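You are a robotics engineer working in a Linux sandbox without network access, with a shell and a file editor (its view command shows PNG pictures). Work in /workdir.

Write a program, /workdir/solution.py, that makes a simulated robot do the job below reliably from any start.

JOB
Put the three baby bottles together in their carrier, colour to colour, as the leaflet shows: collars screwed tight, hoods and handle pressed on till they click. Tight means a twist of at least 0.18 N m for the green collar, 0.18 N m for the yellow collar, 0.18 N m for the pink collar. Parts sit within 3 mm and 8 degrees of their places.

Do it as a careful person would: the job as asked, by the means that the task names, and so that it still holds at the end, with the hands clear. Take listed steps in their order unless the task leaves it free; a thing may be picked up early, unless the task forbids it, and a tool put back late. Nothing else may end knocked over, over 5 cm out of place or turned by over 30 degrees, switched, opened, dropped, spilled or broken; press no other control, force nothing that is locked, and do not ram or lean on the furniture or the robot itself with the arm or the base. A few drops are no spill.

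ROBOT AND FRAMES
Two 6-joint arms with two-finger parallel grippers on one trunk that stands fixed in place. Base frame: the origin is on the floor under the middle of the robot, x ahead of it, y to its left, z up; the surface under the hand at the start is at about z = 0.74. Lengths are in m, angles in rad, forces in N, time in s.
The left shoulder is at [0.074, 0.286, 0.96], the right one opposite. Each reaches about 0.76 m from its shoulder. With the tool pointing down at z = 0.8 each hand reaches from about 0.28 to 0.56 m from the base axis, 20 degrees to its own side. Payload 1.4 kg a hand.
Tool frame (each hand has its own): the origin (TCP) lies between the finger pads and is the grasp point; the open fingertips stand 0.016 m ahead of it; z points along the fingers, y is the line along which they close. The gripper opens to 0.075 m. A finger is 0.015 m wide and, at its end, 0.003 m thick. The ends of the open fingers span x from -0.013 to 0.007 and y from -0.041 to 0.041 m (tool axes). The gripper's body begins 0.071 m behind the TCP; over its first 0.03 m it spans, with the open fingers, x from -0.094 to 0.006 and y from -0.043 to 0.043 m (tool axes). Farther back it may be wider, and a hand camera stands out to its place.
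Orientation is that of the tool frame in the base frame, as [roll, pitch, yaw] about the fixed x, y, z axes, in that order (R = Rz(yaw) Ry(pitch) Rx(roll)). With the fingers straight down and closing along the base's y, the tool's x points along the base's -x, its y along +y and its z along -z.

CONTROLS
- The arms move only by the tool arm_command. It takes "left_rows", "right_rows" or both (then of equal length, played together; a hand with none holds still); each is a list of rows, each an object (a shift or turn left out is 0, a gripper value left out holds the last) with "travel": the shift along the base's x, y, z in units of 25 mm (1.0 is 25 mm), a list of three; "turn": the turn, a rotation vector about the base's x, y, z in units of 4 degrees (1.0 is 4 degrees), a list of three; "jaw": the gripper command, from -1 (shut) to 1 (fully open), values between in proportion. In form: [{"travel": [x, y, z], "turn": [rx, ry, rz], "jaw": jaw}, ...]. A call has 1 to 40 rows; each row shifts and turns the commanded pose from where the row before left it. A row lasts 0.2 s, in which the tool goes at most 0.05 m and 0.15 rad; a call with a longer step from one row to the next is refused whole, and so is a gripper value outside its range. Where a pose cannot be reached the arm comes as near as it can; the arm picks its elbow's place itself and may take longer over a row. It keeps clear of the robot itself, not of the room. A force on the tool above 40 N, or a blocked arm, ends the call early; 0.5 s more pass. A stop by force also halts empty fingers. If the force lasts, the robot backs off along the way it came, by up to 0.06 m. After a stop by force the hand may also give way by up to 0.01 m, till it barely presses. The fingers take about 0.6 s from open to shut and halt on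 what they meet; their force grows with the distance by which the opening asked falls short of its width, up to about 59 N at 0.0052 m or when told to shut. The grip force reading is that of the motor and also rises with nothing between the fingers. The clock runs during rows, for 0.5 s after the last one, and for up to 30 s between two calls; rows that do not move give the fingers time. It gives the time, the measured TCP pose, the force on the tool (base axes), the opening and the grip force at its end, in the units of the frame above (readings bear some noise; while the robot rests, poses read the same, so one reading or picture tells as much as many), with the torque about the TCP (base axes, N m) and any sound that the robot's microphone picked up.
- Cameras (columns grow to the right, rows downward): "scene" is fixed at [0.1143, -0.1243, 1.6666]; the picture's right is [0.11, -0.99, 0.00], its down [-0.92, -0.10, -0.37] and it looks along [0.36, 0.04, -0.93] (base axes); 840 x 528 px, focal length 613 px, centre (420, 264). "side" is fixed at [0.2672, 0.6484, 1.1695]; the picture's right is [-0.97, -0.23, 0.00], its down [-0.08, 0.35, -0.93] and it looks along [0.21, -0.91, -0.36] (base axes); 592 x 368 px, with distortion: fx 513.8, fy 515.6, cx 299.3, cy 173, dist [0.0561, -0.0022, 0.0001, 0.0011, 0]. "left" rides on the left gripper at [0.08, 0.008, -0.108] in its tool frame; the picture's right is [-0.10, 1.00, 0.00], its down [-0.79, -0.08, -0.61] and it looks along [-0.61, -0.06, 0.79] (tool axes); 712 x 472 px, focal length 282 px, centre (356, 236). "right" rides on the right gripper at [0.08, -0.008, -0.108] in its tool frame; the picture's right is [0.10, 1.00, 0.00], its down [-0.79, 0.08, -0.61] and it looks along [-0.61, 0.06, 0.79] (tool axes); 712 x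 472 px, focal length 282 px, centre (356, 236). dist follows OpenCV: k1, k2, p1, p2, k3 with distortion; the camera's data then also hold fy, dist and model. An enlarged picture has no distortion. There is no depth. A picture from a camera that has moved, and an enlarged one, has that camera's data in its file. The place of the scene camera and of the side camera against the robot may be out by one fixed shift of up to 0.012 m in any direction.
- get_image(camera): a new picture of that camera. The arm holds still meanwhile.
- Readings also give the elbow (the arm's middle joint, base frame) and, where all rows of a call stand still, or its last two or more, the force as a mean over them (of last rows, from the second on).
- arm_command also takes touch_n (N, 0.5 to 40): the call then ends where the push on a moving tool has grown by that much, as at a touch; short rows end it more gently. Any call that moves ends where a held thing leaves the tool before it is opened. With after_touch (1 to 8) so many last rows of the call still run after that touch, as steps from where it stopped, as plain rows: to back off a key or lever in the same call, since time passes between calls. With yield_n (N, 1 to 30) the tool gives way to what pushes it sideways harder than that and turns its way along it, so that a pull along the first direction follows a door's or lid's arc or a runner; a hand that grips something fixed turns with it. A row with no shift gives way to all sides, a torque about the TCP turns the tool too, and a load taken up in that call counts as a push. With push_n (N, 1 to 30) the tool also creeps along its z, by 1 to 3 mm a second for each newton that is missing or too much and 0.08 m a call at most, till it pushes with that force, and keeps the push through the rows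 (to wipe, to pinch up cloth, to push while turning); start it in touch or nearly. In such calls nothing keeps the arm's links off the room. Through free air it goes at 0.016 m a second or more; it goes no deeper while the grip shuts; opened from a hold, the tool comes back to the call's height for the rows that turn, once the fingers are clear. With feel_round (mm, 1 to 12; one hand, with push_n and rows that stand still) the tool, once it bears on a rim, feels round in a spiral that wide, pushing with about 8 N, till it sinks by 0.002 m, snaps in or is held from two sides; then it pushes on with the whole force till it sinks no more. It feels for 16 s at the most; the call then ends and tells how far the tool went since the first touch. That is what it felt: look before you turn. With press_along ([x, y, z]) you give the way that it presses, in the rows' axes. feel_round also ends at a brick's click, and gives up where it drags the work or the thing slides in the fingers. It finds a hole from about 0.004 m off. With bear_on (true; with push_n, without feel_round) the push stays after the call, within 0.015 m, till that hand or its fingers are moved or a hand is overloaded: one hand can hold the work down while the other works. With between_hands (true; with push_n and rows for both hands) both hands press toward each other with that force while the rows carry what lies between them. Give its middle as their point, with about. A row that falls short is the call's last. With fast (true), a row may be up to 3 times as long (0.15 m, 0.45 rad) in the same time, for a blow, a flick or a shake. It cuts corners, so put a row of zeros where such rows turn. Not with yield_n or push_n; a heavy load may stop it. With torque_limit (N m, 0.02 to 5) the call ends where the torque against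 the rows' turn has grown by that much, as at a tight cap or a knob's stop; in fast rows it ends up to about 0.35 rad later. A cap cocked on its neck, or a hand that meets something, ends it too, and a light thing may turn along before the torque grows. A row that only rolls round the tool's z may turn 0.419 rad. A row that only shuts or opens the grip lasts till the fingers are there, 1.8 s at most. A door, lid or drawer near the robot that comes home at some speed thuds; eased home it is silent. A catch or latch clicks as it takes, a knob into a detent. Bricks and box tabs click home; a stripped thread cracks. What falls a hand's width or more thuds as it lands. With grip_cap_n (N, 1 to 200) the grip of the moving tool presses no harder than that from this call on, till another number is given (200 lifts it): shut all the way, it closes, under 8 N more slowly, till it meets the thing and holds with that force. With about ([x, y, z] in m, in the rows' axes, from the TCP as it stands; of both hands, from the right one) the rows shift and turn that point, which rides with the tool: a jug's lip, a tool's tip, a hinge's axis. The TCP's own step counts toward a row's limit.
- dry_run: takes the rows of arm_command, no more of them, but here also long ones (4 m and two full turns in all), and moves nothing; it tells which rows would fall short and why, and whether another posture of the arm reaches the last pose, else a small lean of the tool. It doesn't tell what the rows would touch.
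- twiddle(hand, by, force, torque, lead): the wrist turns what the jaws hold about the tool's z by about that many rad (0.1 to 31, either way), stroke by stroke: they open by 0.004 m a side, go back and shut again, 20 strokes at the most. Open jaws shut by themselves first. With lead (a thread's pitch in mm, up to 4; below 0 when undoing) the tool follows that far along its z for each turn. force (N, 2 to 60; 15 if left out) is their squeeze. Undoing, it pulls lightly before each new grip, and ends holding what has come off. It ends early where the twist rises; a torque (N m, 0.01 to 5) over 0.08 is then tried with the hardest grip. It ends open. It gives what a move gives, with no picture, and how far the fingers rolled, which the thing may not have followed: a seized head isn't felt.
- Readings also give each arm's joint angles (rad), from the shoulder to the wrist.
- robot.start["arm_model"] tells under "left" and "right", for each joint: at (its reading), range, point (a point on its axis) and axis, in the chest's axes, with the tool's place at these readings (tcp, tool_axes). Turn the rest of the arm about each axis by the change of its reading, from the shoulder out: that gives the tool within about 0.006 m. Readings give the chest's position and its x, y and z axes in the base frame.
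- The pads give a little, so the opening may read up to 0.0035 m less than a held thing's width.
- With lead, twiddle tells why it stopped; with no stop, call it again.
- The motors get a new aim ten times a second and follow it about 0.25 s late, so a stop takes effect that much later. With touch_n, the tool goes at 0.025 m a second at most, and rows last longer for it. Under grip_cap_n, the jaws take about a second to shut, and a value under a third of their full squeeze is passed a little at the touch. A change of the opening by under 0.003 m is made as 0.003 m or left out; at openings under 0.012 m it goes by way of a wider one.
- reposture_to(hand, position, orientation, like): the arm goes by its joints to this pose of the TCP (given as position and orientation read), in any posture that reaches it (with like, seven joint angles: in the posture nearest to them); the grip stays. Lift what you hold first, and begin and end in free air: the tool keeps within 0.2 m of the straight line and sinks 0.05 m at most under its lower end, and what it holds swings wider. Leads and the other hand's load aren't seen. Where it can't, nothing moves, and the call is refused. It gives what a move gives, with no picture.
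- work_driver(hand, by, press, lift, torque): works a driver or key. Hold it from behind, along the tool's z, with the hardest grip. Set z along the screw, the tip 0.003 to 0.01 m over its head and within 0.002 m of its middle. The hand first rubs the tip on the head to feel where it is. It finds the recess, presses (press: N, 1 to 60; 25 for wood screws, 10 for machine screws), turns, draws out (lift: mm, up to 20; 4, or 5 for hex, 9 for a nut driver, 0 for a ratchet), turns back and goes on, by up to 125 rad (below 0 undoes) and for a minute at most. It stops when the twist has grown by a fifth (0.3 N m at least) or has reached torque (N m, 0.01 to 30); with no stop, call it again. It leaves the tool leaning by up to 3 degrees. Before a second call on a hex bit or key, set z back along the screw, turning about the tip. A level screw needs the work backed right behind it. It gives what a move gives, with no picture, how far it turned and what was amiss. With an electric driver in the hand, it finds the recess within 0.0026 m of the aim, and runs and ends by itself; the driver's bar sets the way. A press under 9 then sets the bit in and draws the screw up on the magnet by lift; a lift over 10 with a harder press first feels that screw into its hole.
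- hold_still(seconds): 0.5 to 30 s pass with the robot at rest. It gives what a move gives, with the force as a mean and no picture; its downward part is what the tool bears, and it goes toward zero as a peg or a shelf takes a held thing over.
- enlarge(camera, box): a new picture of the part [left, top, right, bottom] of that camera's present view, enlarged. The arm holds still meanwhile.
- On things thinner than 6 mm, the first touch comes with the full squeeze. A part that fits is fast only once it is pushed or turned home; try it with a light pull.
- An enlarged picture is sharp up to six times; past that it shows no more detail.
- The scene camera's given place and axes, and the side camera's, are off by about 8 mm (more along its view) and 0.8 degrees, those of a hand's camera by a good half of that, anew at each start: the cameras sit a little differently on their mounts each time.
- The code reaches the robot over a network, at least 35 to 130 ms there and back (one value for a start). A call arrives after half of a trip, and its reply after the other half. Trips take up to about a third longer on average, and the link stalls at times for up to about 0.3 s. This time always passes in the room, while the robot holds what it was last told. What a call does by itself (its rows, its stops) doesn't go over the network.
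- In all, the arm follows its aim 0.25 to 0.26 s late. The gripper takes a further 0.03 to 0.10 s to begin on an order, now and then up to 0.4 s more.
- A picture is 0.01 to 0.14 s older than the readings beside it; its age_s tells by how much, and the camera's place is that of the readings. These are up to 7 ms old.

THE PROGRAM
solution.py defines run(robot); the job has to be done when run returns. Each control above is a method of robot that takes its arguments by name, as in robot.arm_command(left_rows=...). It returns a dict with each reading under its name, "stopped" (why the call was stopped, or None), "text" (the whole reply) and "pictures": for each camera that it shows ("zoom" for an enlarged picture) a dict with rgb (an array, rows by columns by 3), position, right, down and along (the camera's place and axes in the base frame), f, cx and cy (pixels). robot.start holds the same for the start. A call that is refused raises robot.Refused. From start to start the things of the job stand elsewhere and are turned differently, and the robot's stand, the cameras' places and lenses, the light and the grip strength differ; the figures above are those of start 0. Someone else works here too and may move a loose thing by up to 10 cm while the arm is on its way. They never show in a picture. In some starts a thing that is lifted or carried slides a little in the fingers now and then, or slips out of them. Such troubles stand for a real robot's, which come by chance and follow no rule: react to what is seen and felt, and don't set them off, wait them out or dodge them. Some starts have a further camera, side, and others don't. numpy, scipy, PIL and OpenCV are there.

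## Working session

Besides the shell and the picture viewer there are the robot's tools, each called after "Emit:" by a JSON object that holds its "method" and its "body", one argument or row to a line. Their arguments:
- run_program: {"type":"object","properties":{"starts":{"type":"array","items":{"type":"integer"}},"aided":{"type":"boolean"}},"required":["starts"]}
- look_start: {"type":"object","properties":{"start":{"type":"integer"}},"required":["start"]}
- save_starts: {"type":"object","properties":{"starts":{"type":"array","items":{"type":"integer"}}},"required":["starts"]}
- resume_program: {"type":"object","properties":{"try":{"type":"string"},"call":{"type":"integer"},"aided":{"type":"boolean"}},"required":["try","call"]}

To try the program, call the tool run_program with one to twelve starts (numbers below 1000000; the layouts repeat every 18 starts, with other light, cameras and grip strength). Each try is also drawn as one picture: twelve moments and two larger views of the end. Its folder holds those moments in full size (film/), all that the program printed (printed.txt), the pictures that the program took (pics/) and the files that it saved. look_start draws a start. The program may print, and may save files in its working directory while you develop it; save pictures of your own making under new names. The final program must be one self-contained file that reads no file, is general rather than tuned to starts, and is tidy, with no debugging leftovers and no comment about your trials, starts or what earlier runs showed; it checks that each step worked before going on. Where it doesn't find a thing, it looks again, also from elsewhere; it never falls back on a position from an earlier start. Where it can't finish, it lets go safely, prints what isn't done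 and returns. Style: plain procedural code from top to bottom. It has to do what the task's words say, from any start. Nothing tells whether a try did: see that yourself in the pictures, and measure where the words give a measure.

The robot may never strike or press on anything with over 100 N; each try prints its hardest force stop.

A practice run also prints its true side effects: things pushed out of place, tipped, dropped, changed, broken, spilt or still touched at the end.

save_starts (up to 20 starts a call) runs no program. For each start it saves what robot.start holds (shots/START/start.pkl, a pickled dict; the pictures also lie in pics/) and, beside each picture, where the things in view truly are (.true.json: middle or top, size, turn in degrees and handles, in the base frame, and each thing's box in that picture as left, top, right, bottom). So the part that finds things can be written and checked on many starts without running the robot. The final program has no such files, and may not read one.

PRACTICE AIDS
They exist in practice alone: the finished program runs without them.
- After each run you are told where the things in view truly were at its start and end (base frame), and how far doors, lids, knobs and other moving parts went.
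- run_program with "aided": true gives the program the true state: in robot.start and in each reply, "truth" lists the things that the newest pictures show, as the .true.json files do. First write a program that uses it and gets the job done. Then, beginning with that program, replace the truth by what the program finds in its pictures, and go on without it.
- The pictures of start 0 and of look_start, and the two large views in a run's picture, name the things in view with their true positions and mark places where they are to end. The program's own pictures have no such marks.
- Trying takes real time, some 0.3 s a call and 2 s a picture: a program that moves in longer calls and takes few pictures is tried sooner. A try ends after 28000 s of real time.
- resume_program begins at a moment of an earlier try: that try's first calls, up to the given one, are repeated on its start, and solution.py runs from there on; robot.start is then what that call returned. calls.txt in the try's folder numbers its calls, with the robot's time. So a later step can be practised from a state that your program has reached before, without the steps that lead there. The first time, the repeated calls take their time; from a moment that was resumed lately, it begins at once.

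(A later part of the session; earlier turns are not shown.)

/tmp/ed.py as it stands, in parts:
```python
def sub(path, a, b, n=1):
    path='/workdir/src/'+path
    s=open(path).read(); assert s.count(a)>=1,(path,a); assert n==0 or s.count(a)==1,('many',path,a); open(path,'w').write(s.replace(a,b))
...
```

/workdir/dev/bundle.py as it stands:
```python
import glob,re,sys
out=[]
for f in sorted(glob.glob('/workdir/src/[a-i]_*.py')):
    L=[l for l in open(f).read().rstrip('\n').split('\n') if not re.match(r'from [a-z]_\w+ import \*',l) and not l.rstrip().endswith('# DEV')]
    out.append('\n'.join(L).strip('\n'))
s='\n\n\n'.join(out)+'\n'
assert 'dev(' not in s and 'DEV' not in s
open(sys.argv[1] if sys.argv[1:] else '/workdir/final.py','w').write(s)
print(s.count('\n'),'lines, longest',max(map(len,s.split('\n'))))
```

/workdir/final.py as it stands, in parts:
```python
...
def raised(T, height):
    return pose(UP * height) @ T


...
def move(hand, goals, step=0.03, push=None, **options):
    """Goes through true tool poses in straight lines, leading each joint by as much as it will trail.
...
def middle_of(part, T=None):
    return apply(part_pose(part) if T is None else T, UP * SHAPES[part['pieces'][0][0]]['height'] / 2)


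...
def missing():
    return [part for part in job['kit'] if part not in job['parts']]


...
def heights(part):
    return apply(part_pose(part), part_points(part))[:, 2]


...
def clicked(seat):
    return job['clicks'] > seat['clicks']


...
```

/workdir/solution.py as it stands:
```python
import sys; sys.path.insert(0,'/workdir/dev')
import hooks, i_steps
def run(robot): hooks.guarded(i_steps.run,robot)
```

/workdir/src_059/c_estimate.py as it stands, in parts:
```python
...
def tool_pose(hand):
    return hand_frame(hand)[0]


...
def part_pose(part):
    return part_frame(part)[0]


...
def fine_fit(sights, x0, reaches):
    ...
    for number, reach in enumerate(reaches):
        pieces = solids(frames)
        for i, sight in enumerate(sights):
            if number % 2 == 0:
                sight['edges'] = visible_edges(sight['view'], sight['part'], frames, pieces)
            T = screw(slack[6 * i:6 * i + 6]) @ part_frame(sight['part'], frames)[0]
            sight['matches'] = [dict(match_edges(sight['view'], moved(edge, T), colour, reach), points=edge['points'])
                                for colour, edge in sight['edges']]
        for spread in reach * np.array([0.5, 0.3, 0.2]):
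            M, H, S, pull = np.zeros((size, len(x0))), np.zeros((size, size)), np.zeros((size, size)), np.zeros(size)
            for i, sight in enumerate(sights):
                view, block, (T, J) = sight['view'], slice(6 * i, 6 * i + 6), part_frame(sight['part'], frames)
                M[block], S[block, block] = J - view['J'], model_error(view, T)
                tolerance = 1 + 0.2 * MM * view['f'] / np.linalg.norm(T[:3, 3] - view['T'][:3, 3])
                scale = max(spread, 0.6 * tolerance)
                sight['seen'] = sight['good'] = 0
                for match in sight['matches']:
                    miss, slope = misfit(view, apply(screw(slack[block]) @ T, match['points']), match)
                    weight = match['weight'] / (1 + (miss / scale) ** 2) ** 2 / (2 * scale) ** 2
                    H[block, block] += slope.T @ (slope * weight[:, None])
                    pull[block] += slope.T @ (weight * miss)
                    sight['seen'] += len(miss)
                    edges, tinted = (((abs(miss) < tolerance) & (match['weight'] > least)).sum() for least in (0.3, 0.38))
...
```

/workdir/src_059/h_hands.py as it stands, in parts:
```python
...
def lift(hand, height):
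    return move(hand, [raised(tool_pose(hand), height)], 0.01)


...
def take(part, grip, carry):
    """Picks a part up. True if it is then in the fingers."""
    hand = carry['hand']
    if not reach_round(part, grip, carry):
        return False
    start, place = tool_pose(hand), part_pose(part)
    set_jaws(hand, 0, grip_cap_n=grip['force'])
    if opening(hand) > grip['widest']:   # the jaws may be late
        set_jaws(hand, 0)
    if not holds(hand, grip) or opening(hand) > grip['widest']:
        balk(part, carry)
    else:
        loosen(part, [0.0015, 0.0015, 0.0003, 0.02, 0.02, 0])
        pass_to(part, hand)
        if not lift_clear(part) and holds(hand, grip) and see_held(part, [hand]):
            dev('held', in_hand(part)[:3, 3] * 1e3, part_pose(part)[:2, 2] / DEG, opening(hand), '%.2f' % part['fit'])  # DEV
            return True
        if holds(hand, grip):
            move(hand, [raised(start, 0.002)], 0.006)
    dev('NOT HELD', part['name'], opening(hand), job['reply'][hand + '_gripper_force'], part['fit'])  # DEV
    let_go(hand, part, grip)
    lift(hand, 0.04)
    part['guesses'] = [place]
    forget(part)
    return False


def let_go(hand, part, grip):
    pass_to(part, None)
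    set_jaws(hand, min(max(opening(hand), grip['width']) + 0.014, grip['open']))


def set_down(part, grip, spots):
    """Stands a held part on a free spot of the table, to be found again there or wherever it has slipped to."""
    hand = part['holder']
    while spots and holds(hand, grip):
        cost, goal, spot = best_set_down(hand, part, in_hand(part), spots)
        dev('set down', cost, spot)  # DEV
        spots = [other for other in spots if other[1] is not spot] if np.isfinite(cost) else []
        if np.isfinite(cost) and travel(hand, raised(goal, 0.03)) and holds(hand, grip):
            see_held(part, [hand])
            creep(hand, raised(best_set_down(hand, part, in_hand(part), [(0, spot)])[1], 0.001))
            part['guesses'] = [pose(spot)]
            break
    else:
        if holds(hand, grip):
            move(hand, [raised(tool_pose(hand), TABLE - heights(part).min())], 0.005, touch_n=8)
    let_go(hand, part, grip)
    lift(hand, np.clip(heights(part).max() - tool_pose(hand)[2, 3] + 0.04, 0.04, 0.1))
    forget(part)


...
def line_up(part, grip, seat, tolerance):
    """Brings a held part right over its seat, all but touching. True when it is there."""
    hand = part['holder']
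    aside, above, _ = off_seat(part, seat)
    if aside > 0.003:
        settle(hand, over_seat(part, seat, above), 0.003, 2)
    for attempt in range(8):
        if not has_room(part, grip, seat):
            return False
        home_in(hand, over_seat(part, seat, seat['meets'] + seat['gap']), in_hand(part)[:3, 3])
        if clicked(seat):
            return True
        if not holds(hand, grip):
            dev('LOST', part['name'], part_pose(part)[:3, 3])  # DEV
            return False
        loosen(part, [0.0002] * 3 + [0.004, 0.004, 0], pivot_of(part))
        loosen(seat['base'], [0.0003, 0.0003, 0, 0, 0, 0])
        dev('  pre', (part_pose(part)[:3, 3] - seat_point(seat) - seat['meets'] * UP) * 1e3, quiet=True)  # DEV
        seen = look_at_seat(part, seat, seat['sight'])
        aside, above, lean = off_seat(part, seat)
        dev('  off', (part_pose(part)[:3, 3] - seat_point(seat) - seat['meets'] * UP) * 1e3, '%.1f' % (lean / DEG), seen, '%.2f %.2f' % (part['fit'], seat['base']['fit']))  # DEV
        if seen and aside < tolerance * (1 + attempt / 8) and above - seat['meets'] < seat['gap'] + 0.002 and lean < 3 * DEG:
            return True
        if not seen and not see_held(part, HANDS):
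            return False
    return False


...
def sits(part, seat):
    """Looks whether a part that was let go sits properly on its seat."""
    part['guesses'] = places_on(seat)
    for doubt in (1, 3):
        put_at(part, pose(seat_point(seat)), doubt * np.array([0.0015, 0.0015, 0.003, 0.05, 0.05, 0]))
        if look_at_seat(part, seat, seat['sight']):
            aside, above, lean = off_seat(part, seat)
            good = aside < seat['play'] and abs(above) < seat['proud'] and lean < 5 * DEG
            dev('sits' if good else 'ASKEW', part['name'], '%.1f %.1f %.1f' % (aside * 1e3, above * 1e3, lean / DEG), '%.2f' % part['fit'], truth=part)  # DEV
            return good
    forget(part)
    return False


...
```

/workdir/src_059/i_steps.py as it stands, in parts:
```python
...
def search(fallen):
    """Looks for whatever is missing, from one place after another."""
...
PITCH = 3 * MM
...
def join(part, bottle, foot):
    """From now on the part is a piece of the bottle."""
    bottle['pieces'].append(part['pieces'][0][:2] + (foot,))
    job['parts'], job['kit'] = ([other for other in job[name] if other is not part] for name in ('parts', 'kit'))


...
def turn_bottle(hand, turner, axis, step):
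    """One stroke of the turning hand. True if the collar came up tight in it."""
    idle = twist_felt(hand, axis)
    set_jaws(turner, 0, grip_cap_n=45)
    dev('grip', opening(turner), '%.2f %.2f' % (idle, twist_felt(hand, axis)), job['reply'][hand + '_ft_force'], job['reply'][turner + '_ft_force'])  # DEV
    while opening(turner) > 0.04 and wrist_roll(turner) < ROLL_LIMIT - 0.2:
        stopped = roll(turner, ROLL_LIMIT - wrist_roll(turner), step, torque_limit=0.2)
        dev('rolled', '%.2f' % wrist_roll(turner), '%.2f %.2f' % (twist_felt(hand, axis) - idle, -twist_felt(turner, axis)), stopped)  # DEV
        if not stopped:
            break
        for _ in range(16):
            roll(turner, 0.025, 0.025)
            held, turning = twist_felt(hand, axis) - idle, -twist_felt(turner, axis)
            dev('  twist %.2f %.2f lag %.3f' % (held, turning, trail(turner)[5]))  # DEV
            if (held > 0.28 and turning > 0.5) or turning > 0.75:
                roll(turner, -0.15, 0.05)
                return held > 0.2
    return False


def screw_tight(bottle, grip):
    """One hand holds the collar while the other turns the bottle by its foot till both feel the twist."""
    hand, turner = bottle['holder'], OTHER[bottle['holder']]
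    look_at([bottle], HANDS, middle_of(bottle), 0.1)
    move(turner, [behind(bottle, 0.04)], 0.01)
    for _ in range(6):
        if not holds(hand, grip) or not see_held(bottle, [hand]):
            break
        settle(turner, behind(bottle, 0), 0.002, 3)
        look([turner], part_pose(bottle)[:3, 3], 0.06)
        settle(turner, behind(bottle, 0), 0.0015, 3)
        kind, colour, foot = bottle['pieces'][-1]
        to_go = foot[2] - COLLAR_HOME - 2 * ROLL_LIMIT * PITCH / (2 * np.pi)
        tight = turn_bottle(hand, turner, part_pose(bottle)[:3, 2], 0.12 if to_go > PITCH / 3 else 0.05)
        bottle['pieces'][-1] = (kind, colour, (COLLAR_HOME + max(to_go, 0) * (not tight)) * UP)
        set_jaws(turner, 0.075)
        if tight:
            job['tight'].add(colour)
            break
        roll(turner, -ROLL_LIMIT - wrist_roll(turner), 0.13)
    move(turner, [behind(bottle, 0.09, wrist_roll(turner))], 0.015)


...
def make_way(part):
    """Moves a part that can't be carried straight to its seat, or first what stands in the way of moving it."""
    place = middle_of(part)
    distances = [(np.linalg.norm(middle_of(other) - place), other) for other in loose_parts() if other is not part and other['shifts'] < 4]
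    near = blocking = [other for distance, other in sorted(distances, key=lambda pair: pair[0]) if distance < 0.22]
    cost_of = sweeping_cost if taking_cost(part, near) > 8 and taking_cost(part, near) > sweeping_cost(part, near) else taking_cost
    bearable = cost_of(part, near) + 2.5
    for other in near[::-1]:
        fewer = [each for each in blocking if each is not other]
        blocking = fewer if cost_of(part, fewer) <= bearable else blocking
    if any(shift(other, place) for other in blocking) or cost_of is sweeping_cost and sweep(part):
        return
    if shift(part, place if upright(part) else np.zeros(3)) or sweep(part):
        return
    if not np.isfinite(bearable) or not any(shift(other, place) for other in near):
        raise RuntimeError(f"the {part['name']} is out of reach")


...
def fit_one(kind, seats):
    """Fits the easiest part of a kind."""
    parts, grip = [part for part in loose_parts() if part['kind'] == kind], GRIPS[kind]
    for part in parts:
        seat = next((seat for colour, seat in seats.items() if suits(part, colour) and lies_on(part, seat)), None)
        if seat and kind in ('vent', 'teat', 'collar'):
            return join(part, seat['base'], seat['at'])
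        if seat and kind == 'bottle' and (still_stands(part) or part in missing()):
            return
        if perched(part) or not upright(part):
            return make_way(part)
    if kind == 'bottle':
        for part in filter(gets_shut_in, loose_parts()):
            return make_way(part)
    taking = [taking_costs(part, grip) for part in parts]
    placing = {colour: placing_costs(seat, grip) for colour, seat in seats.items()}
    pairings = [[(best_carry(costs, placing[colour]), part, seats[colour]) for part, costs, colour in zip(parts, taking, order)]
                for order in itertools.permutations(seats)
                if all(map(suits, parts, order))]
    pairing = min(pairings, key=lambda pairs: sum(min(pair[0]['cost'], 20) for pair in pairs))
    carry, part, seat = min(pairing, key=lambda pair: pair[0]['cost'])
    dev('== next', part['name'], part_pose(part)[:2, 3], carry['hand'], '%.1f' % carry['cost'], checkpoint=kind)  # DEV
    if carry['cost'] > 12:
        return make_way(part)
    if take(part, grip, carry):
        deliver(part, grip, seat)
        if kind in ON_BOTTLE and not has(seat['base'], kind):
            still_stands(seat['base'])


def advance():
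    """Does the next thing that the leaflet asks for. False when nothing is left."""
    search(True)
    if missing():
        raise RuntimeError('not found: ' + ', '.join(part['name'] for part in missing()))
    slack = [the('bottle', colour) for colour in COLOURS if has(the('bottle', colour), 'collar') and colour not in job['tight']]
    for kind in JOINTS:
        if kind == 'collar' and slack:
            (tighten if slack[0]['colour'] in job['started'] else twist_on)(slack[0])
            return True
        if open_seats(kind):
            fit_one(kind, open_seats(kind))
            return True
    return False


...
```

```bash
cd /workdir && python3 - <<'E'
import sys; sys.path.insert(0,'/tmp')
from ed import *
sub('h_hands.py','''            good = aside < seat['play'] and abs(above) < seat['proud'] and lean < 5 * DEG
            dev('sits' if good else 'ASKEW',''','''            good = aside < seat['play'] and abs(above) < seat['proud'] and lean < 5 * DEG  # DEV
            dev('sits' if good else 'ASKEW',''')
sub('h_hands.py','''            return good
''','''            return aside < seat['play'] and abs(above) < seat['proud'] and lean < 5 * DEG
''')
sub('h_hands.py','''            move(hand, [raised(tool_pose(hand), TABLE - heights(part).min())], 0.005, touch_n=8)
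''','''            move(hand, [raised(tool_pose(hand), TABLE - heights(part).min())], 0.005, touch_n=8)
        else:
            print(f"The {part['name']} has slipped out of the fingers.")
''')
sub('h_hands.py','''    let_go(hand, part, grip)
    lift(hand, 0.04)
    part['guesses'] = [place]
''','''    print(f"The fingers have no proper hold of the {part['name']}.")
    let_go(hand, part, grip)
    lift(hand, 0.04)
    part['guesses'] = [place]
''')
sub('c_estimate.py','for spread in reach * np.array','for scatter in reach * np.array')
sub('c_estimate.py','max(spread, 0.6 * tolerance)','max(scatter, 0.6 * tolerance)')
sub('i_steps.py','''                for order in itertools.permutations(seats)
                if all(map(suits, parts, order))]''','''                for order in itertools.permutations(seats) if all(map(suits, parts, order))]''')
sub('i_steps.py','''    """One stroke of the turning hand. True if the collar came up tight in it."""''','''    """One stroke of the turning hand. Gives the twist that the holding hand felt as the collar came up, or 0."""''')
sub('i_steps.py','''                return held > 0.2
    return False''','''                return held
    return 0.0''')
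sub('i_steps.py','''        tight = turn_bottle(hand, turner, part_pose(bottle)[:3, 2], 0.12 if to_go > PITCH / 3 else 0.05)
''','''        twist = turn_bottle(hand, turner, part_pose(bottle)[:3, 2], 0.12 if to_go > PITCH / 3 else 0.05)
        tight = twist > 0.2
''')
sub('i_steps.py','''            job['tight'].add(colour)
''','''            print(f'The {colour} collar is tightened with {twist:.2f} N m.')
            job['tight'].add(colour)
''')
sub('i_steps.py','''    if clicked(seat):
        join(hood, bottle, seat['at'])''','''    if clicked(seat):
        print(f"The {hood['name']} has clicked on.")
        join(hood, bottle, seat['at'])''')
sub('i_steps.py','''    place = middle_of(part)
    distances =''','''    print(f"Making the {part['name']} easier to take.")
    place = middle_of(part)
    distances =''')
sub('i_steps.py','''    search(True)
    if missing():''','''    for part in missing():
        print(f"Looking for the {part['name']}.")
    search(True)
    if missing():''')
E
grep -n "def press_handle_on" -A 22 src/i_steps.py; grep -n "def deliver" -A 16 src/i_steps.py
```

```text
201:def press_handle_on(handle, grip, seat):
202-    """Lets the handle down onto its peg, grips its knob hard and presses it till it clicks."""
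203-    hand = handle['holder']
204-    if not lower_into(handle, grip, seat, 0.003):
205-        return
206-    let_go(hand, handle, grip)
207-    for force in (19, 23, 27, 31):
208-        loosen(seat['base'], [0.002, 0.002, 0, 0, 0, 0.02])
209-        if clicked(seat) or not sits(handle, seat):
210-            break
211-        settle(hand, grasp_pose(grip_point(handle, grip), grip, seat['yaw'], np.arccos(-tool_pose(hand)[2, 2])), 0.002)
212-        set_jaws(hand, 0, grip_cap_n=200)
213-        if holds(hand, grip):
214-            press(hand, seat_point(seat), force)
215-        set_jaws(hand, grip['open'])
216-    handle['loose'] = not clicked(seat)
217-
218-
219-def twist_on(bottle):
220-    """Starts a collar on its thread by strokes about the upright, bearing down so that the bottle stays."""
221-    collar, grip = split(bottle), GRIPS['collar']
222-    collar['balks'] = list(bottle['balks'])
223-    stroke = longest_stroke(collar, bottle)
376:def deliver(part, grip, seat):
377-    """Makes the joint of a held part; where that fails, the part is left on its seat or on the table for another try."""
378-    hand, part['guesses'] = part['holder'], places_on(seat)
379-    if bring_over(part, grip, seat):
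380-        dev(checkpoint='over')  # DEV
381-        JOINTS[part['kind']](part, grip, seat)
382-    if part['holder']:
383-        lift_clear(part)
384-        rest(OTHER[hand])
385-        set_down(part, grip, free_spots(part, seat_point(seat)))
386-    elif opening(hand) > 0.02:
387-        lift(hand, max(headroom(part, grip), seat['clears']) + 0.013)
388-
389-
390-def tighten(bottle):
391-    """Takes a bottle out by its collar, screws that tight and puts the bottle back."""
392-    dev('== tighten', checkpoint='twisted')  # DEV
```

```bash
cd /workdir && python3 dev/bundle.py && python3 -m py_compile final.py && cp final.py solution.py && cp final.py final_060.py && rm -rf src_060 && cp -r src src_060 && grep -n "print(" solution.py && df -h /workdir | tail -1
```

```text
2545 lines, longest 146
1861:    print(f"The fingers have no proper hold of the {part['name']}.")
1889:            print(f"The {part['name']} has slipped out of the fingers.")
2219:        print(f"The {hood['name']} has clicked on.")
2363:            print(f'The {colour} collar is tightened with {twist:.2f} N m.')
2435:    print(f"Making the {part['name']} easier to take.")
2495:        print(f"Looking for the {part['name']}.")
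2524:        print('Stopped:', trouble)
2545:    print('Not done: ' + ', '.join(undone) if undone else 'All three bottles are put together in the carrier.')
/dev/vda        252G   32G   51G  39% /
```

Emit:
{"method": "run_program", "body": {
  "starts": [3600,3601,3602,3603,3604,3605,3606,3607,3608,3609,3610,3611]
}}

```text
start 3600: the program ran to its end; ended at 1744 s after 1146 calls; force stops 0; side effects: none; picture: runs/060_start3600/film.png
truly, at the start (base frame, m): bottle carrier middle [0.541, -0.102, 0.753], turned -91.0 degrees; green baby bottle middle [0.564, 0.07, 0.796], turned 32.0 degrees; vent insert middle [0.27, -0.057, 0.749], turned 95.0 degrees; bottle teat middle [0.403, 0.004, 0.758], turned 17.0 degrees; yellow baby bottle middle [0.419, 0.123, 0.796], turned 146.0 degrees; vent insert middle [0.299, -0.263, 0.749], turned 97.0 degrees; bottle teat middle [0.339, 0.101, 0.758], turned -174.0 degrees; pink baby bottle middle [0.655, 0.108, 0.796], turned -172.0 degrees; vent insert middle [0.641, -0.209, 0.749], turned 138.0 degrees; bottle teat middle [0.636, -0.132, 0.758], turned -140.0 degrees; green collar middle [0.323, 0.011, 0.749], turned -106.0 degrees; green hood middle [0.628, -0.334, 0.763], turned -98.0 degrees; yellow collar middle [0.379, -0.071, 0.749], turned 63.0 degrees; yellow hood middle [0.482, -0.278, 0.763], turned 141.0 degrees; pink collar middle [0.397, -0.252, 0.749], turned -83.0 degrees; pink hood middle [0.302, -0.17, 0.763], turned -168.0 degrees
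truly, at the end (base frame, m): bottle carrier middle [0.538, -0.103, 0.753], turned -91.0 degrees; green baby bottle middle [0.52, -0.026, 0.803], turned 103.0 degrees; vent insert middle [0.518, -0.179, 0.857], turned 111.0 degrees; bottle teat middle [0.518, -0.179, 0.879], turned 45.0 degrees; yellow baby bottle middle [0.519, -0.102, 0.803], turned -97.0 degrees; vent insert middle [0.52, -0.026, 0.857], turned -100.0 degrees; bottle teat middle [0.519, -0.102, 0.879], turned -160.0 degrees; pink baby bottle middle [0.517, -0.179, 0.803], turned -80.0 degrees; vent insert middle [0.519, -0.102, 0.857], turned -91.0 degrees; bottle teat middle [0.52, -0.026, 0.879], turned -77.0 degrees; green collar middle [0.52, -0.026, 0.858], turned 60.0 degrees; green hood middle [0.52, -0.026, 0.882], turned -74.0 degrees; yellow collar middle [0.519, -0.102, 0.858], turned 123.0 degrees; yellow hood middle [0.519, -0.102, 0.882], turned -158.0 degrees; pink collar middle [0.517, -0.179, 0.858], turned 35.0 degrees; pink hood middle [0.517, -0.179, 0.882], turned 138.0 degrees
Making the blue vent easier to take.
Looking for the white handle.
The pink collar is tightened with 0.33 N m.
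The yellow collar is tightened with 0.29 N m.
The green collar is tightened with 0.31 N m.
The yellow hood has clicked on.
The green hood has clicked on.
The pink hood has clicked on.
All three bottles are put together in the carrier.

start 3601: the program ran to its end; ended at 1674 s after 1123 calls; force stops 0; side effects: none; picture: runs/060_start3601/film.png
truly, at the start (base frame, m): bottle carrier middle [0.572, -0.084, 0.753], turned -99.0 degrees; green baby bottle middle [0.524, 0.099, 0.796], turned 173.0 degrees; vent insert middle [0.319, 0.154, 0.749], turned -89.0 degrees; bottle teat middle [0.357, -0.099, 0.758], turned -41.0 degrees; yellow baby bottle middle [0.444, 0.123, 0.796], turned 29.0 degrees; vent insert middle [0.351, -0.248, 0.749], turned 83.0 degrees; bottle teat middle [0.457, -0.036, 0.758], turned 23.0 degrees; pink baby bottle middle [0.652, 0.102, 0.796], turned -32.0 degrees; vent insert middle [0.343, -0.18, 0.749], turned -159.0 degrees; bottle teat middle [0.516, -0.269, 0.758], turned 111.0 degrees; green collar middle [0.445, -0.263, 0.749], turned 10.0 degrees; green hood middle [0.463, -0.34, 0.763], turned 61.0 degrees; yellow collar middle [0.357, -0.021, 0.749], turned -168.0 degrees; yellow hood middle [0.607, -0.29, 0.763], turned -66.0 degrees; pink collar middle [0.449, -0.148, 0.749], turned 171.0 degrees; pink hood middle [0.364, -0.348, 0.763], turned 89.0 degrees
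truly, at the end (base frame, m): bottle carrier middle [0.567, -0.082, 0.753], turned -97.0 degrees; green baby bottle middle [0.556, -0.004, 0.803], turned -138.0 degrees; vent insert middle [0.548, -0.08, 0.857], turned -106.0 degrees; bottle teat middle [0.557, -0.004, 0.879], turned 69.0 degrees; yellow baby bottle middle [0.548, -0.08, 0.803], turned 125.0 degrees; vent insert middle [0.539, -0.155, 0.857], turned -175.0 degrees; bottle teat middle [0.549, -0.08, 0.879], turned 58.0 degrees; pink baby bottle middle [0.538, -0.155, 0.803], turned 96.0 degrees; vent insert middle [0.557, -0.004, 0.857], turned 33.0 degrees; bottle teat middle [0.539, -0.156, 0.879], turned 179.0 degrees; green collar middle [0.556, -0.004, 0.858], turned -178.0 degrees; green hood middle [0.556, -0.004, 0.882], turned 134.0 degrees; yellow collar middle [0.548, -0.08, 0.858], turned -115.0 degrees; yellow hood middle [0.548, -0.08, 0.882], turned 19.0 degrees; pink collar middle [0.538, -0.155, 0.858], turned -102.0 degrees; pink hood middle [0.538, -0.155, 0.882], turned 77.0 degrees
The pink collar is tightened with 0.30 N m.
The yellow collar is tightened with 0.28 N m.
The green collar is tightened with 0.28 N m.
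The yellow hood has clicked on.
The green hood has clicked on.
The pink hood has clicked on.
All three bottles are put together in the carrier.

start 3602: the program ran to its end; ended at 2141 s after 1316 calls; force stops 0; side effects: none; picture: runs/060_start3602/film.png
truly, at the start (base frame, m): bottle carrier middle [0.582, -0.005, 0.753], turned -90.0 degrees; green baby bottle middle [0.615, 0.189, 0.796], turned 56.0 degrees; vent insert middle [0.717, 0.006, 0.749], turned 16.0 degrees; bottle teat middle [0.495, 0.222, 0.758], turned 109.0 degrees; yellow baby bottle middle [0.382, 0.203, 0.796], turned 130.0 degrees; vent insert middle [0.442, 0.073, 0.749], turned 161.0 degrees; bottle teat middle [0.523, 0.154, 0.758], turned -112.0 degrees; pink baby bottle middle [0.692, 0.081, 0.796], turned -176.0 degrees; vent insert middle [0.345, -0.125, 0.749], turned 114.0 degrees; bottle teat middle [0.433, -0.054, 0.758], turned 159.0 degrees; green collar middle [0.389, -0.25, 0.749], turned -95.0 degrees; green hood middle [0.677, -0.159, 0.763], turned 12.0 degrees; yellow collar middle [0.372, 0.051, 0.749], turned -24.0 degrees; yellow hood middle [0.509, -0.253, 0.763], turned 165.0 degrees; pink collar middle [0.45, -0.18, 0.749], turned 172.0 degrees; pink hood middle [0.325, -0.32, 0.763], turned 106.0 degrees
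truly, at the end (base frame, m): bottle carrier middle [0.577, -0.008, 0.753], turned -91.0 degrees; green baby bottle middle [0.559, 0.068, 0.803], turned 68.0 degrees; bottle teat middle [0.558, -0.007, 0.879], turned -156.0 degrees; yellow baby bottle middle [0.558, -0.007, 0.803], turned -133.0 degrees; vent insert middle [0.56, 0.068, 0.857], turned -51.0 degrees; bottle teat middle [0.56, 0.068, 0.879], turned -22.0 degrees; pink baby bottle middle [0.556, -0.083, 0.803], turned -90.0 degrees; vent insert middle [0.558, -0.007, 0.857], turned 177.0 degrees; bottle teat middle [0.557, -0.084, 0.879], turned 126.0 degrees; green collar middle [0.559, 0.068, 0.858], turned 34.0 degrees; green hood middle [0.559, 0.068, 0.882], turned 46.0 degrees; yellow collar middle [0.558, -0.007, 0.858], turned 136.0 degrees; yellow hood middle [0.558, -0.007, 0.882], turned -99.0 degrees; pink collar middle [0.556, -0.083, 0.858], turned -98.0 degrees; pink hood middle [0.556, -0.083, 0.882], turned -145.0 degrees; carrier handle middle [0.613, -0.008, 0.835], turned -109.0 degrees
Making the blue vent easier to take.
Looking for the pink bottle.
Making the blue vent easier to take.
Looking for the green bottle.
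Making the blue vent easier to take.
Looking for the blue vent.
Making the blue vent easier to take.
Looking for the white handle.
Making the blue vent easier to take.
Looking for the blue vent.
The pink collar is tightened with 0.30 N m.
The green collar is tightened with 0.30 N m.
The yellow collar is tightened with 0.34 N m.
The yellow hood has clicked on.
The green hood has clicked on.
The pink hood has clicked on.
All three bottles are put together in the carrier.

start 3603: the program ran to its end; ended at 1762 s after 1124 calls; force stops 0; side effects: none; picture: runs/060_start3603/film.png
truly, at the start (base frame, m): bottle carrier middle [0.623, 0.047, 0.753], turned -91.0 degrees; green baby bottle middle [0.514, 0.225, 0.796], turned -10.0 degrees; vent insert middle [0.387, 0.011, 0.749], turned 104.0 degrees; bottle teat middle [0.529, 0.289, 0.758], turned -88.0 degrees; yellow baby bottle middle [0.385, 0.099, 0.796], turned -64.0 degrees; vent insert middle [0.536, -0.037, 0.749], turned -1.0 degrees; bottle teat middle [0.391, -0.088, 0.758], turned 126.0 degrees; pink baby bottle middle [0.73, 0.255, 0.796], turned 29.0 degrees; vent insert middle [0.376, -0.242, 0.749], turned 49.0 degrees; bottle teat middle [0.464, -0.051, 0.758], turned -78.0 degrees; green collar middle [0.493, 0.131, 0.749], turned -9.0 degrees; green hood middle [0.736, -0.076, 0.763], turned -151.0 degrees; yellow collar middle [0.347, 0.234, 0.749], turned 96.0 degrees; yellow hood middle [0.62, -0.163, 0.763], turned -79.0 degrees; pink collar middle [0.521, 0.043, 0.749], turned 142.0 degrees; pink hood middle [0.48, -0.152, 0.763], turned 91.0 degrees
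truly, at the end (base frame, m): bottle carrier middle [0.616, 0.047, 0.753], turned -91.0 degrees; green baby bottle middle [0.598, 0.124, 0.803], turned 78.0 degrees; vent insert middle [0.598, 0.124, 0.857], turned -83.0 degrees; bottle teat middle [0.597, 0.047, 0.879], turned -130.0 degrees; yellow baby bottle middle [0.596, 0.047, 0.803], turned 110.0 degrees; vent insert middle [0.597, -0.029, 0.857], turned 141.0 degrees; bottle teat middle [0.598, 0.124, 0.879], turned -126.0 degrees; pink baby bottle middle [0.596, -0.029, 0.803], turned 94.0 degrees; vent insert middle [0.597, 0.047, 0.857], turned -140.0 degrees; bottle teat middle [0.597, -0.029, 0.879], turned -81.0 degrees; green collar middle [0.598, 0.124, 0.858], turned 86.0 degrees; green hood middle [0.598, 0.124, 0.882], turned -93.0 degrees; yellow collar middle [0.596, 0.047, 0.858], turned 97.0 degrees; yellow hood middle [0.596, 0.047, 0.882], turned -89.0 degrees; pink collar middle [0.596, -0.029, 0.858], turned -117.0 degrees; pink hood middle [0.596, -0.029, 0.882], turned 88.0 degrees
The green collar is tightened with 0.35 N m.
The pink collar is tightened with 0.29 N m.
The yellow collar is tightened with 0.34 N m.
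The pink hood has clicked on.
The yellow hood has clicked on.
Making the green hood easier to take.
Looking for the green hood.
The green hood has clicked on.
All three bottles are put together in the carrier.

start 3604: the program ran to its end; ended at 1884 s after 1211 calls; force stops 0; side effects: none; picture: runs/060_start3604/film.png
truly, at the start (base frame, m): bottle carrier middle [0.482, -0.005, 0.753], turned -90.0 degrees; green baby bottle middle [0.427, 0.183, 0.796], turned -94.0 degrees; vent insert middle [0.334, 0.121, 0.749], turned -102.0 degrees; bottle teat middle [0.324, 0.245, 0.758], turned -63.0 degrees; yellow baby bottle middle [0.312, 0.056, 0.796], turned -90.0 degrees; vent insert middle [0.322, -0.191, 0.749], turned -169.0 degrees; bottle teat middle [0.251, 0.211, 0.758], turned -69.0 degrees; pink baby bottle middle [0.498, 0.222, 0.796], turned -102.0 degrees; vent insert middle [0.238, -0.317, 0.749], turned 177.0 degrees; bottle teat middle [0.312, -0.254, 0.758], turned 117.0 degrees; green collar middle [0.388, -0.057, 0.749], turned 171.0 degrees; green hood middle [0.524, -0.23, 0.763], turned -78.0 degrees; yellow collar middle [0.585, -0.009, 0.749], turned 146.0 degrees; yellow hood middle [0.421, -0.236, 0.763], turned 53.0 degrees; pink collar middle [0.31, -0.068, 0.749], turned 44.0 degrees; pink hood middle [0.235, -0.082, 0.763], turned 26.0 degrees
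truly, at the end (base frame, m): bottle carrier middle [0.479, -0.006, 0.753], turned -91.0 degrees; green baby bottle middle [0.46, 0.07, 0.803], turned -42.0 degrees; vent insert middle [0.46, -0.005, 0.857], turned -6.0 degrees; bottle teat middle [0.46, -0.005, 0.879], turned -28.0 degrees; yellow baby bottle middle [0.46, -0.005, 0.803], turned -17.0 degrees; vent insert middle [0.459, -0.081, 0.857], turned -50.0 degrees; bottle teat middle [0.461, 0.07, 0.879], turned -59.0 degrees; pink baby bottle middle [0.459, -0.081, 0.803], turned -17.0 degrees; vent insert middle [0.461, 0.07, 0.857], turned 23.0 degrees; bottle teat middle [0.46, -0.081, 0.879], turned -64.0 degrees; green collar middle [0.46, 0.07, 0.858], turned -121.0 degrees; green hood middle [0.46, 0.07, 0.882], turned -25.0 degrees; yellow collar middle [0.46, -0.005, 0.858], turned 178.0 degrees; yellow hood middle [0.46, -0.005, 0.882], turned 69.0 degrees; pink collar middle [0.459, -0.081, 0.858], turned 120.0 degrees; pink hood middle [0.459, -0.081, 0.882], turned -76.0 degrees
Making the blue vent easier to take.
Looking for the blue vent.
The fingers have no proper hold of the amber teat.
Looking for the amber teat.
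The fingers have no proper hold of the amber teat.
Looking for the amber teat.
The green collar is tightened with 0.36 N m.
The pink collar is tightened with 0.37 N m.
The yellow collar is tightened with 0.34 N m.
The yellow hood has clicked on.
The green hood has clicked on.
The pink hood has clicked on.
All three bottles are put together in the carrier.

start 3605: the program ran to its end; ended at 1739 s after 1071 calls; force stops 0; side effects: none; picture: runs/060_start3605/film.png
truly, at the start (base frame, m): bottle carrier middle [0.487, 0.12, 0.753], turned -88.0 degrees; green baby bottle middle [0.417, 0.303, 0.796], turned -82.0 degrees; vent insert middle [0.367, 0.105, 0.749], turned -21.0 degrees; bottle teat middle [0.276, 0.133, 0.758], turned 163.0 degrees; yellow baby bottle middle [0.276, 0.054, 0.796], turned 105.0 degrees; vent insert middle [0.238, -0.199, 0.749], turned 172.0 degrees; bottle teat middle [0.377, 0.006, 0.758], turned -56.0 degrees; pink baby bottle middle [0.533, 0.315, 0.796], turned -49.0 degrees; vent insert middle [0.247, -0.109, 0.749], turned 66.0 degrees; bottle teat middle [0.261, 0.2, 0.758], turned -53.0 degrees; green collar middle [0.301, 0.302, 0.749], turned 28.0 degrees; green hood middle [0.554, -0.06, 0.763], turned 124.0 degrees; yellow collar middle [0.376, 0.177, 0.749], turned 49.0 degrees; yellow hood middle [0.366, -0.093, 0.763], turned 70.0 degrees; pink collar middle [0.223, 0.298, 0.749], turned -152.0 degrees; pink hood middle [0.487, -0.146, 0.763], turned 154.0 degrees
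truly, at the end (base frame, m): bottle carrier middle [0.484, 0.119, 0.753], turned -88.0 degrees; green baby bottle middle [0.461, 0.194, 0.803], turned -41.0 degrees; vent insert middle [0.468, 0.042, 0.857], turned 80.0 degrees; bottle teat middle [0.464, 0.119, 0.879], turned 95.0 degrees; yellow baby bottle middle [0.464, 0.118, 0.803], turned -85.0 degrees; vent insert middle [0.464, 0.118, 0.857], turned 16.0 degrees; bottle teat middle [0.461, 0.194, 0.879], turned 47.0 degrees; pink baby bottle middle [0.467, 0.042, 0.803], turned -16.0 degrees; vent insert middle [0.461, 0.194, 0.857], turned -124.0 degrees; bottle teat middle [0.468, 0.042, 0.879], turned -65.0 degrees; green collar middle [0.461, 0.194, 0.858], turned 23.0 degrees; green hood middle [0.461, 0.194, 0.882], turned 166.0 degrees; yellow collar middle [0.464, 0.118, 0.858], turned 95.0 degrees; yellow hood middle [0.464, 0.118, 0.882], turned 87.0 degrees; pink collar middle [0.467, 0.042, 0.858], turned -144.0 degrees; pink hood middle [0.467, 0.042, 0.882], turned -165.0 degrees
The yellow collar is tightened with 0.30 N m.
The green collar is tightened with 0.31 N m.
The pink collar is tightened with 0.33 N m.
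The yellow hood has clicked on.
The pink hood has clicked on.
The green hood has clicked on.
All three bottles are put together in the carrier.

start 3606: the program ran to its end; ended at 1749 s after 1084 calls; force stops 0; side effects: none; picture: runs/060_start3606/film.png
truly, at the start (base frame, m): bottle carrier middle [0.611, -0.124, 0.753], turned -91.0 degrees; green baby bottle middle [0.471, 0.063, 0.796], turned 66.0 degrees; vent insert middle [0.445, -0.293, 0.749], turned -98.0 degrees; bottle teat middle [0.344, -0.066, 0.758], turned 52.0 degrees; yellow baby bottle middle [0.392, 0.076, 0.796], turned 9.0 degrees; vent insert middle [0.339, -0.249, 0.749], turned 130.0 degrees; bottle teat middle [0.554, 0.041, 0.758], turned -103.0 degrees; pink baby bottle middle [0.648, 0.106, 0.796], turned 137.0 degrees; vent insert middle [0.312, -0.358, 0.749], turned 114.0 degrees; bottle teat middle [0.338, -0.148, 0.758], turned -72.0 degrees; green collar middle [0.419, -0.114, 0.749], turned 6.0 degrees; green hood middle [0.688, -0.319, 0.763], turned 38.0 degrees; yellow collar middle [0.416, -0.041, 0.749], turned 91.0 degrees; yellow hood middle [0.589, -0.343, 0.763], turned 27.0 degrees; pink collar middle [0.501, -0.09, 0.749], turned -149.0 degrees; pink hood middle [0.426, -0.203, 0.763], turned -147.0 degrees
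truly, at the end (base frame, m): bottle carrier middle [0.608, -0.124, 0.753], turned -90.0 degrees; green baby bottle middle [0.588, -0.047, 0.803], turned 125.0 degrees; vent insert middle [0.589, -0.047, 0.857], turned 63.0 degrees; bottle teat middle [0.588, -0.124, 0.879], turned 9.0 degrees; yellow baby bottle middle [0.588, -0.124, 0.803], turned 78.0 degrees; vent insert middle [0.588, -0.199, 0.857], turned -92.0 degrees; bottle teat middle [0.588, -0.2, 0.879], turned -99.0 degrees; pink baby bottle middle [0.588, -0.199, 0.803], turned -92.0 degrees; bottle teat middle [0.589, -0.047, 0.879], turned 80.0 degrees; green collar middle [0.588, -0.047, 0.858], turned 36.0 degrees; green hood middle [0.588, -0.047, 0.882], turned 54.0 degrees; yellow collar middle [0.588, -0.124, 0.858], turned 127.0 degrees; yellow hood middle [0.588, -0.124, 0.882], turned 50.0 degrees; pink collar middle [0.588, -0.199, 0.858], turned -55.0 degrees; pink hood middle [0.588, -0.199, 0.882], turned -170.0 degrees; carrier handle middle [0.643, -0.124, 0.835], turned 12.0 degrees
The pink collar is tightened with 0.37 N m.
The yellow collar is tightened with 0.31 N m.
The green collar is tightened with 0.28 N m.
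The pink hood has clicked on.
The yellow hood has clicked on.
The green hood has clicked on.
All three bottles are put together in the carrier.

start 3607: the program ran to its end; ended at 1737 s after 1111 calls; force stops 0; side effects: none; picture: runs/060_start3607/film.png
truly, at the start (base frame, m): bottle carrier middle [0.482, -0.053, 0.753], turned -88.0 degrees; green baby bottle middle [0.487, 0.158, 0.796], turned 23.0 degrees; vent insert middle [0.376, -0.046, 0.749], turned -2.0 degrees; bottle teat middle [0.35, 0.033, 0.758], turned 102.0 degrees; yellow baby bottle middle [0.316, 0.112, 0.796], turned 124.0 degrees; vent insert middle [0.288, -0.284, 0.749], turned 139.0 degrees; bottle teat middle [0.243, 0.146, 0.758], turned 3.0 degrees; pink baby bottle middle [0.571, 0.138, 0.796], turned -83.0 degrees; vent insert middle [0.223, -0.232, 0.749], turned -171.0 degrees; bottle teat middle [0.284, -0.006, 0.758], turned -106.0 degrees; green collar middle [0.586, -0.173, 0.749], turned 170.0 degrees; green hood middle [0.57, -0.264, 0.763], turned -15.0 degrees; yellow collar middle [0.292, -0.177, 0.749], turned -174.0 degrees; yellow hood middle [0.48, -0.272, 0.763], turned -55.0 degrees; pink collar middle [0.295, -0.079, 0.749], turned -144.0 degrees; pink hood middle [0.356, -0.298, 0.763], turned 83.0 degrees
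truly, at the end (base frame, m): bottle carrier middle [0.478, -0.054, 0.753], turned -88.0 degrees; green baby bottle middle [0.456, 0.021, 0.803], turned 51.0 degrees; vent insert middle [0.46, -0.13, 0.857], turned 153.0 degrees; bottle teat middle [0.461, -0.13, 0.879], turned 171.0 degrees; yellow baby bottle middle [0.459, -0.054, 0.803], turned -162.0 degrees; vent insert middle [0.459, -0.054, 0.857], turned -68.0 degrees; bottle teat middle [0.459, -0.054, 0.879], turned -48.0 degrees; pink baby bottle middle [0.46, -0.13, 0.803], turned 11.0 degrees; vent insert middle [0.457, 0.021, 0.857], turned 24.0 degrees; green collar middle [0.456, 0.021, 0.858], turned -64.0 degrees; green hood middle [0.456, 0.021, 0.882], turned 60.0 degrees; yellow collar middle [0.459, -0.054, 0.858], turned -68.0 degrees; yellow hood middle [0.459, -0.054, 0.883], turned -18.0 degrees; pink collar middle [0.46, -0.13, 0.858], turned -116.0 degrees; pink hood middle [0.46, -0.13, 0.882], turned 166.0 degrees; carrier handle middle [0.514, -0.053, 0.835], turned 52.0 degrees
The pink collar is tightened with 0.33 N m.
The yellow collar is tightened with 0.28 N m.
The green collar is tightened with 0.40 N m.
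The yellow hood has clicked on.
The green hood has clicked on.
The pink hood has clicked on.
All three bottles are put together in the carrier.

start 3608: the program ran to its end; ended at 1857 s after 1227 calls; force stops 0; side effects: none; picture: runs/060_start3608/film.png
truly, at the start (base frame, m): bottle carrier middle [0.533, -0.005, 0.753], turned -90.0 degrees; green baby bottle middle [0.268, 0.245, 0.796], turned -174.0 degrees; vent insert middle [0.375, -0.191, 0.749], turned 129.0 degrees; bottle teat middle [0.419, 0.252, 0.758], turned 154.0 degrees; yellow baby bottle middle [0.403, 0.176, 0.796], turned 4.0 degrees; vent insert middle [0.355, -0.1, 0.749], turned 127.0 degrees; bottle teat middle [0.282, 0.041, 0.758], turned 10.0 degrees; pink baby bottle middle [0.501, 0.217, 0.796], turned 82.0 degrees; vent insert middle [0.293, -0.233, 0.749], turned 118.0 degrees; bottle teat middle [0.289, 0.176, 0.758], turned 160.0 degrees; green collar middle [0.432, -0.083, 0.749], turned 86.0 degrees; green hood middle [0.586, -0.193, 0.763], turned 2.0 degrees; yellow collar middle [0.37, 0.082, 0.749], turned -52.0 degrees; yellow hood middle [0.443, -0.167, 0.763], turned -84.0 degrees; pink collar middle [0.384, 0.005, 0.749], turned 172.0 degrees; pink hood middle [0.623, -0.035, 0.763], turned -92.0 degrees
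truly, at the end (base frame, m): bottle carrier middle [0.531, -0.004, 0.753], turned -89.0 degrees; green baby bottle middle [0.51, 0.071, 0.803], turned -167.0 degrees; vent insert middle [0.51, -0.005, 0.857], turned -68.0 degrees; bottle teat middle [0.511, -0.005, 0.879], turned -155.0 degrees; yellow baby bottle middle [0.51, -0.005, 0.803], turned 138.0 degrees; vent insert middle [0.511, -0.081, 0.857], turned -87.0 degrees; bottle teat middle [0.51, 0.071, 0.879], turned 65.0 degrees; pink baby bottle middle [0.511, -0.081, 0.803], turned -118.0 degrees; vent insert middle [0.51, 0.071, 0.857], turned -78.0 degrees; bottle teat middle [0.512, -0.081, 0.879], turned -55.0 degrees; green collar middle [0.51, 0.071, 0.858], turned -141.0 degrees; green hood middle [0.51, 0.071, 0.882], turned 21.0 degrees; yellow collar middle [0.51, -0.005, 0.858], turned 42.0 degrees; yellow hood middle [0.51, -0.005, 0.882], turned -49.0 degrees; pink collar middle [0.511, -0.081, 0.858], turned -71.0 degrees; pink hood middle [0.511, -0.081, 0.882], turned -111.0 degrees
Making the pink hood easier to take.
Looking for the pink hood.
Making the blue vent easier to take.
The fingers have no proper hold of the blue vent.
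Looking for the blue vent.
Making the blue vent easier to take.
The fingers have no proper hold of the blue vent.
Looking for the blue vent.
Making the blue vent easier to take.
The fingers have no proper hold of the blue vent.
Looking for the blue vent.
The yellow collar is tightened with 0.29 N m.
The pink collar is tightened with 0.34 N m.
The green collar is tightened with 0.35 N m.
The pink hood has clicked on.
The yellow hood has clicked on.
The green hood has clicked on.
All three bottles are put together in the carrier.

start 3609: the program ran to its end; ended at 1233 s after 785 calls; force stops 5, the hardest at 40 N; side effects: bb vent on the floor; picture: runs/060_start3609/film.png
truly, at the start (base frame, m): bottle carrier middle [0.577, -0.041, 0.753], turned -89.0 degrees; green baby bottle middle [0.678, -0.091, 0.796], turned 72.0 degrees; vent insert middle [0.691, 0.011, 0.749], turned 72.0 degrees; bottle teat middle [0.471, 0.056, 0.758], turned -146.0 degrees; yellow baby bottle middle [0.348, -0.131, 0.796], turned -104.0 degrees; vent insert middle [0.552, -0.213, 0.749], turned 67.0 degrees; bottle teat middle [0.569, 0.118, 0.758], turned 165.0 degrees; pink baby bottle middle [0.406, 0.171, 0.796], turned 63.0 degrees; vent insert middle [0.326, -0.25, 0.749], turned -136.0 degrees; bottle teat middle [0.384, 0.081, 0.758], turned -65.0 degrees; green collar middle [0.473, -0.117, 0.749], turned -145.0 degrees; green hood middle [0.671, -0.258, 0.763], turned -82.0 degrees; yellow collar middle [0.319, 0.019, 0.749], turned 178.0 degrees; yellow hood middle [0.598, -0.289, 0.763], turned -96.0 degrees; pink collar middle [0.464, -0.02, 0.749], turned -180.0 degrees; pink hood middle [0.437, -0.24, 0.763], turned 92.0 degrees
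truly, at the end (base frame, m): bottle carrier middle [0.52, -0.039, 0.753], turned -82.0 degrees; green baby bottle middle [0.49, 0.034, 0.803], turned 18.0 degrees; vent insert middle [0.376, -0.043, 0.749], turned 22.0 degrees; bottle teat middle [0.438, 0.053, 0.758], turned -171.0 degrees; yellow baby bottle middle [0.501, -0.041, 0.803], turned -37.0 degrees; vent insert middle [-0.228, -0.388, 0.009], turned 73.0 degrees; bottle teat middle [0.401, 0.018, 0.758], turned 68.0 degrees; pink baby bottle middle [0.512, -0.117, 0.803], turned 39.0 degrees; vent insert middle [0.326, -0.25, 0.749], turned -136.0 degrees; bottle teat middle [0.384, 0.081, 0.758], turned -65.0 degrees; green collar middle [0.456, -0.121, 0.749], turned -149.0 degrees; green hood middle [0.671, -0.258, 0.763], turned -82.0 degrees; yellow collar middle [0.319, 0.019, 0.749], turned 178.0 degrees; yellow hood middle [0.598, -0.289, 0.763], turned -96.0 degrees; pink collar middle [0.442, -0.024, 0.749], turned 168.0 degrees; pink hood middle [0.437, -0.24, 0.763], turned 92.0 degrees
Making the blue vent easier to take.
Looking for the amber teat.
Making the blue vent easier to take.
Making the blue vent easier to take.
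Making the blue vent easier to take.
Looking for the blue vent.
Making the blue vent easier to take.
The fingers have no proper hold of the blue vent.
Looking for the blue vent.
Making the blue vent easier to take.
The blue vent has slipped out of the fingers.
Looking for the blue vent.
Stopped: not found: blue vent
Looking for the blue vent.
Stopped: not found: blue vent
Looking for the blue vent.
Stopped: not found: blue vent
Not done: green vent, yellow vent, pink vent, green teat, yellow teat, pink teat, green collar, yellow collar, pink collar, green hood, yellow hood, pink hood, white handle, tightening the green collar, tightening the yellow collar, tightening the pink collar

start 3610: the program ran to its end; ended at 1956 s after 1187 calls; force stops 0; side effects: none; picture: runs/060_start3610/film.png
truly, at the start (base frame, m): bottle carrier middle [0.584, -0.011, 0.753], turned -88.0 degrees; green baby bottle middle [0.527, 0.159, 0.796], turned 83.0 degrees; vent insert middle [0.453, -0.111, 0.749], turned -17.0 degrees; bottle teat middle [0.51, 0.232, 0.758], turned -42.0 degrees; yellow baby bottle middle [0.345, 0.16, 0.796], turned -157.0 degrees; vent insert middle [0.524, -0.169, 0.749], turned -134.0 degrees; bottle teat middle [0.434, 0.187, 0.758], turned -14.0 degrees; pink baby bottle middle [0.7, -0.019, 0.796], turned 6.0 degrees; vent insert middle [0.322, -0.061, 0.749], turned 89.0 degrees; bottle teat middle [0.632, 0.152, 0.758], turned -156.0 degrees; green collar middle [0.448, -0.025, 0.749], turned 6.0 degrees; green hood middle [0.616, -0.175, 0.763], turned 90.0 degrees; yellow collar middle [0.373, 0.037, 0.749], turned -91.0 degrees; yellow hood middle [0.703, -0.129, 0.763], turned -8.0 degrees; pink collar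 middle [0.466, 0.054, 0.749], turned 67.0 degrees; pink hood middle [0.384, -0.16, 0.763], turned -43.0 degrees
truly, at the end (base frame, m): bottle carrier middle [0.581, -0.011, 0.753], turned -88.0 degrees; green baby bottle middle [0.558, 0.064, 0.803], turned -169.0 degrees; vent insert middle [0.559, 0.064, 0.857], turned 104.0 degrees; bottle teat middle [0.562, -0.011, 0.879], turned 21.0 degrees; yellow baby bottle middle [0.562, -0.011, 0.803], turned -30.0 degrees; vent insert middle [0.565, -0.088, 0.857], turned 36.0 degrees; bottle teat middle [0.559, 0.064, 0.879], turned -41.0 degrees; pink baby bottle middle [0.565, -0.088, 0.803], turned 177.0 degrees; vent insert middle [0.562, -0.011, 0.857], turned 4.0 degrees; bottle teat middle [0.565, -0.088, 0.879], turned -144.0 degrees; green collar middle [0.558, 0.064, 0.858], turned 102.0 degrees; green hood middle [0.558, 0.064, 0.882], turned 103.0 degrees; yellow collar middle [0.562, -0.011, 0.858], turned 26.0 degrees; yellow hood middle [0.562, -0.011, 0.882], turned 8.0 degrees; pink collar middle [0.565, -0.088, 0.858], turned 148.0 degrees; pink hood middle [0.565, -0.088, 0.882], turned 27.0 degrees
Making the yellow hood easier to take.
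Looking for the yellow hood.
The fingers have no proper hold of the amber teat.
Looking for the amber teat.
The green collar is tightened with 0.35 N m.
The pink collar is tightened with 0.31 N m.
The yellow collar is tightened with 0.29 N m.
The yellow hood has clicked on.
The pink hood has clicked on.
The green hood has clicked on.
All three bottles are put together in the carrier.

start 3611: the program ran to its end; ended at 1766 s after 1148 calls; force stops 0; side effects: none; picture: runs/060_start3611/film.png
truly, at the start (base frame, m): bottle carrier middle [0.532, 0.045, 0.753], turned -90.0 degrees; green baby bottle middle [0.5, 0.276, 0.796], turned -96.0 degrees; vent insert middle [0.302, 0.138, 0.749], turned -38.0 degrees; bottle teat middle [0.439, 0.193, 0.758], turned 82.0 degrees; yellow baby bottle middle [0.32, 0.248, 0.796], turned -153.0 degrees; vent insert middle [0.421, -0.055, 0.749], turned -110.0 degrees; bottle teat middle [0.322, -0.003, 0.758], turned -69.0 degrees; pink baby bottle middle [0.595, 0.276, 0.796], turned -106.0 degrees; vent insert middle [0.5, -0.131, 0.749], turned 41.0 degrees; bottle teat middle [0.375, 0.155, 0.758], turned 119.0 degrees; green collar middle [0.425, 0.021, 0.749], turned -160.0 degrees; green hood middle [0.641, 0.055, 0.763], turned 129.0 degrees; yellow collar middle [0.498, 0.211, 0.749], turned 90.0 degrees; yellow hood middle [0.581, -0.197, 0.763], turned -155.0 degrees; pink collar middle [0.298, -0.146, 0.749], turned 8.0 degrees; pink hood middle [0.389, -0.179, 0.763], turned 114.0 degrees
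truly, at the end (base frame, m): bottle carrier middle [0.529, 0.044, 0.753], turned -90.0 degrees; green baby bottle middle [0.51, 0.119, 0.803], turned -38.0 degrees; vent insert middle [0.51, 0.044, 0.857], turned -84.0 degrees; bottle teat middle [0.51, 0.044, 0.879], turned 36.0 degrees; yellow baby bottle middle [0.509, 0.044, 0.803], turned -89.0 degrees; vent insert middle [0.51, 0.12, 0.857], turned -23.0 degrees; bottle teat middle [0.51, 0.12, 0.879], turned 51.0 degrees; pink baby bottle middle [0.51, -0.032, 0.803], turned -70.0 degrees; vent insert middle [0.51, -0.032, 0.857], turned 117.0 degrees; green collar middle [0.51, 0.119, 0.858], turned -95.0 degrees; green hood middle [0.51, 0.119, 0.882], turned 140.0 degrees; yellow collar middle [0.509, 0.044, 0.858], turned 83.0 degrees; yellow hood middle [0.509, 0.044, 0.882], turned -119.0 degrees; pink collar middle [0.51, -0.032, 0.858], turned 145.0 degrees; pink hood middle [0.51, -0.032, 0.882], turned 134.0 degrees; carrier handle middle [0.564, 0.044, 0.835], turned 78.0 degrees
The green collar is tightened with 0.33 N m.
The yellow bottle has slipped out of the fingers.
Looking for the yellow bottle.
Making the yellow bottle easier to take.
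Looking for the yellow bottle.
The yellow collar is tightened with 0.28 N m.
The pink collar is tightened with 0.36 N m.
The pink hood has clicked on.
The green hood has clicked on.
The yellow hood has clicked on.
All three bottles are put together in the carrier.
```

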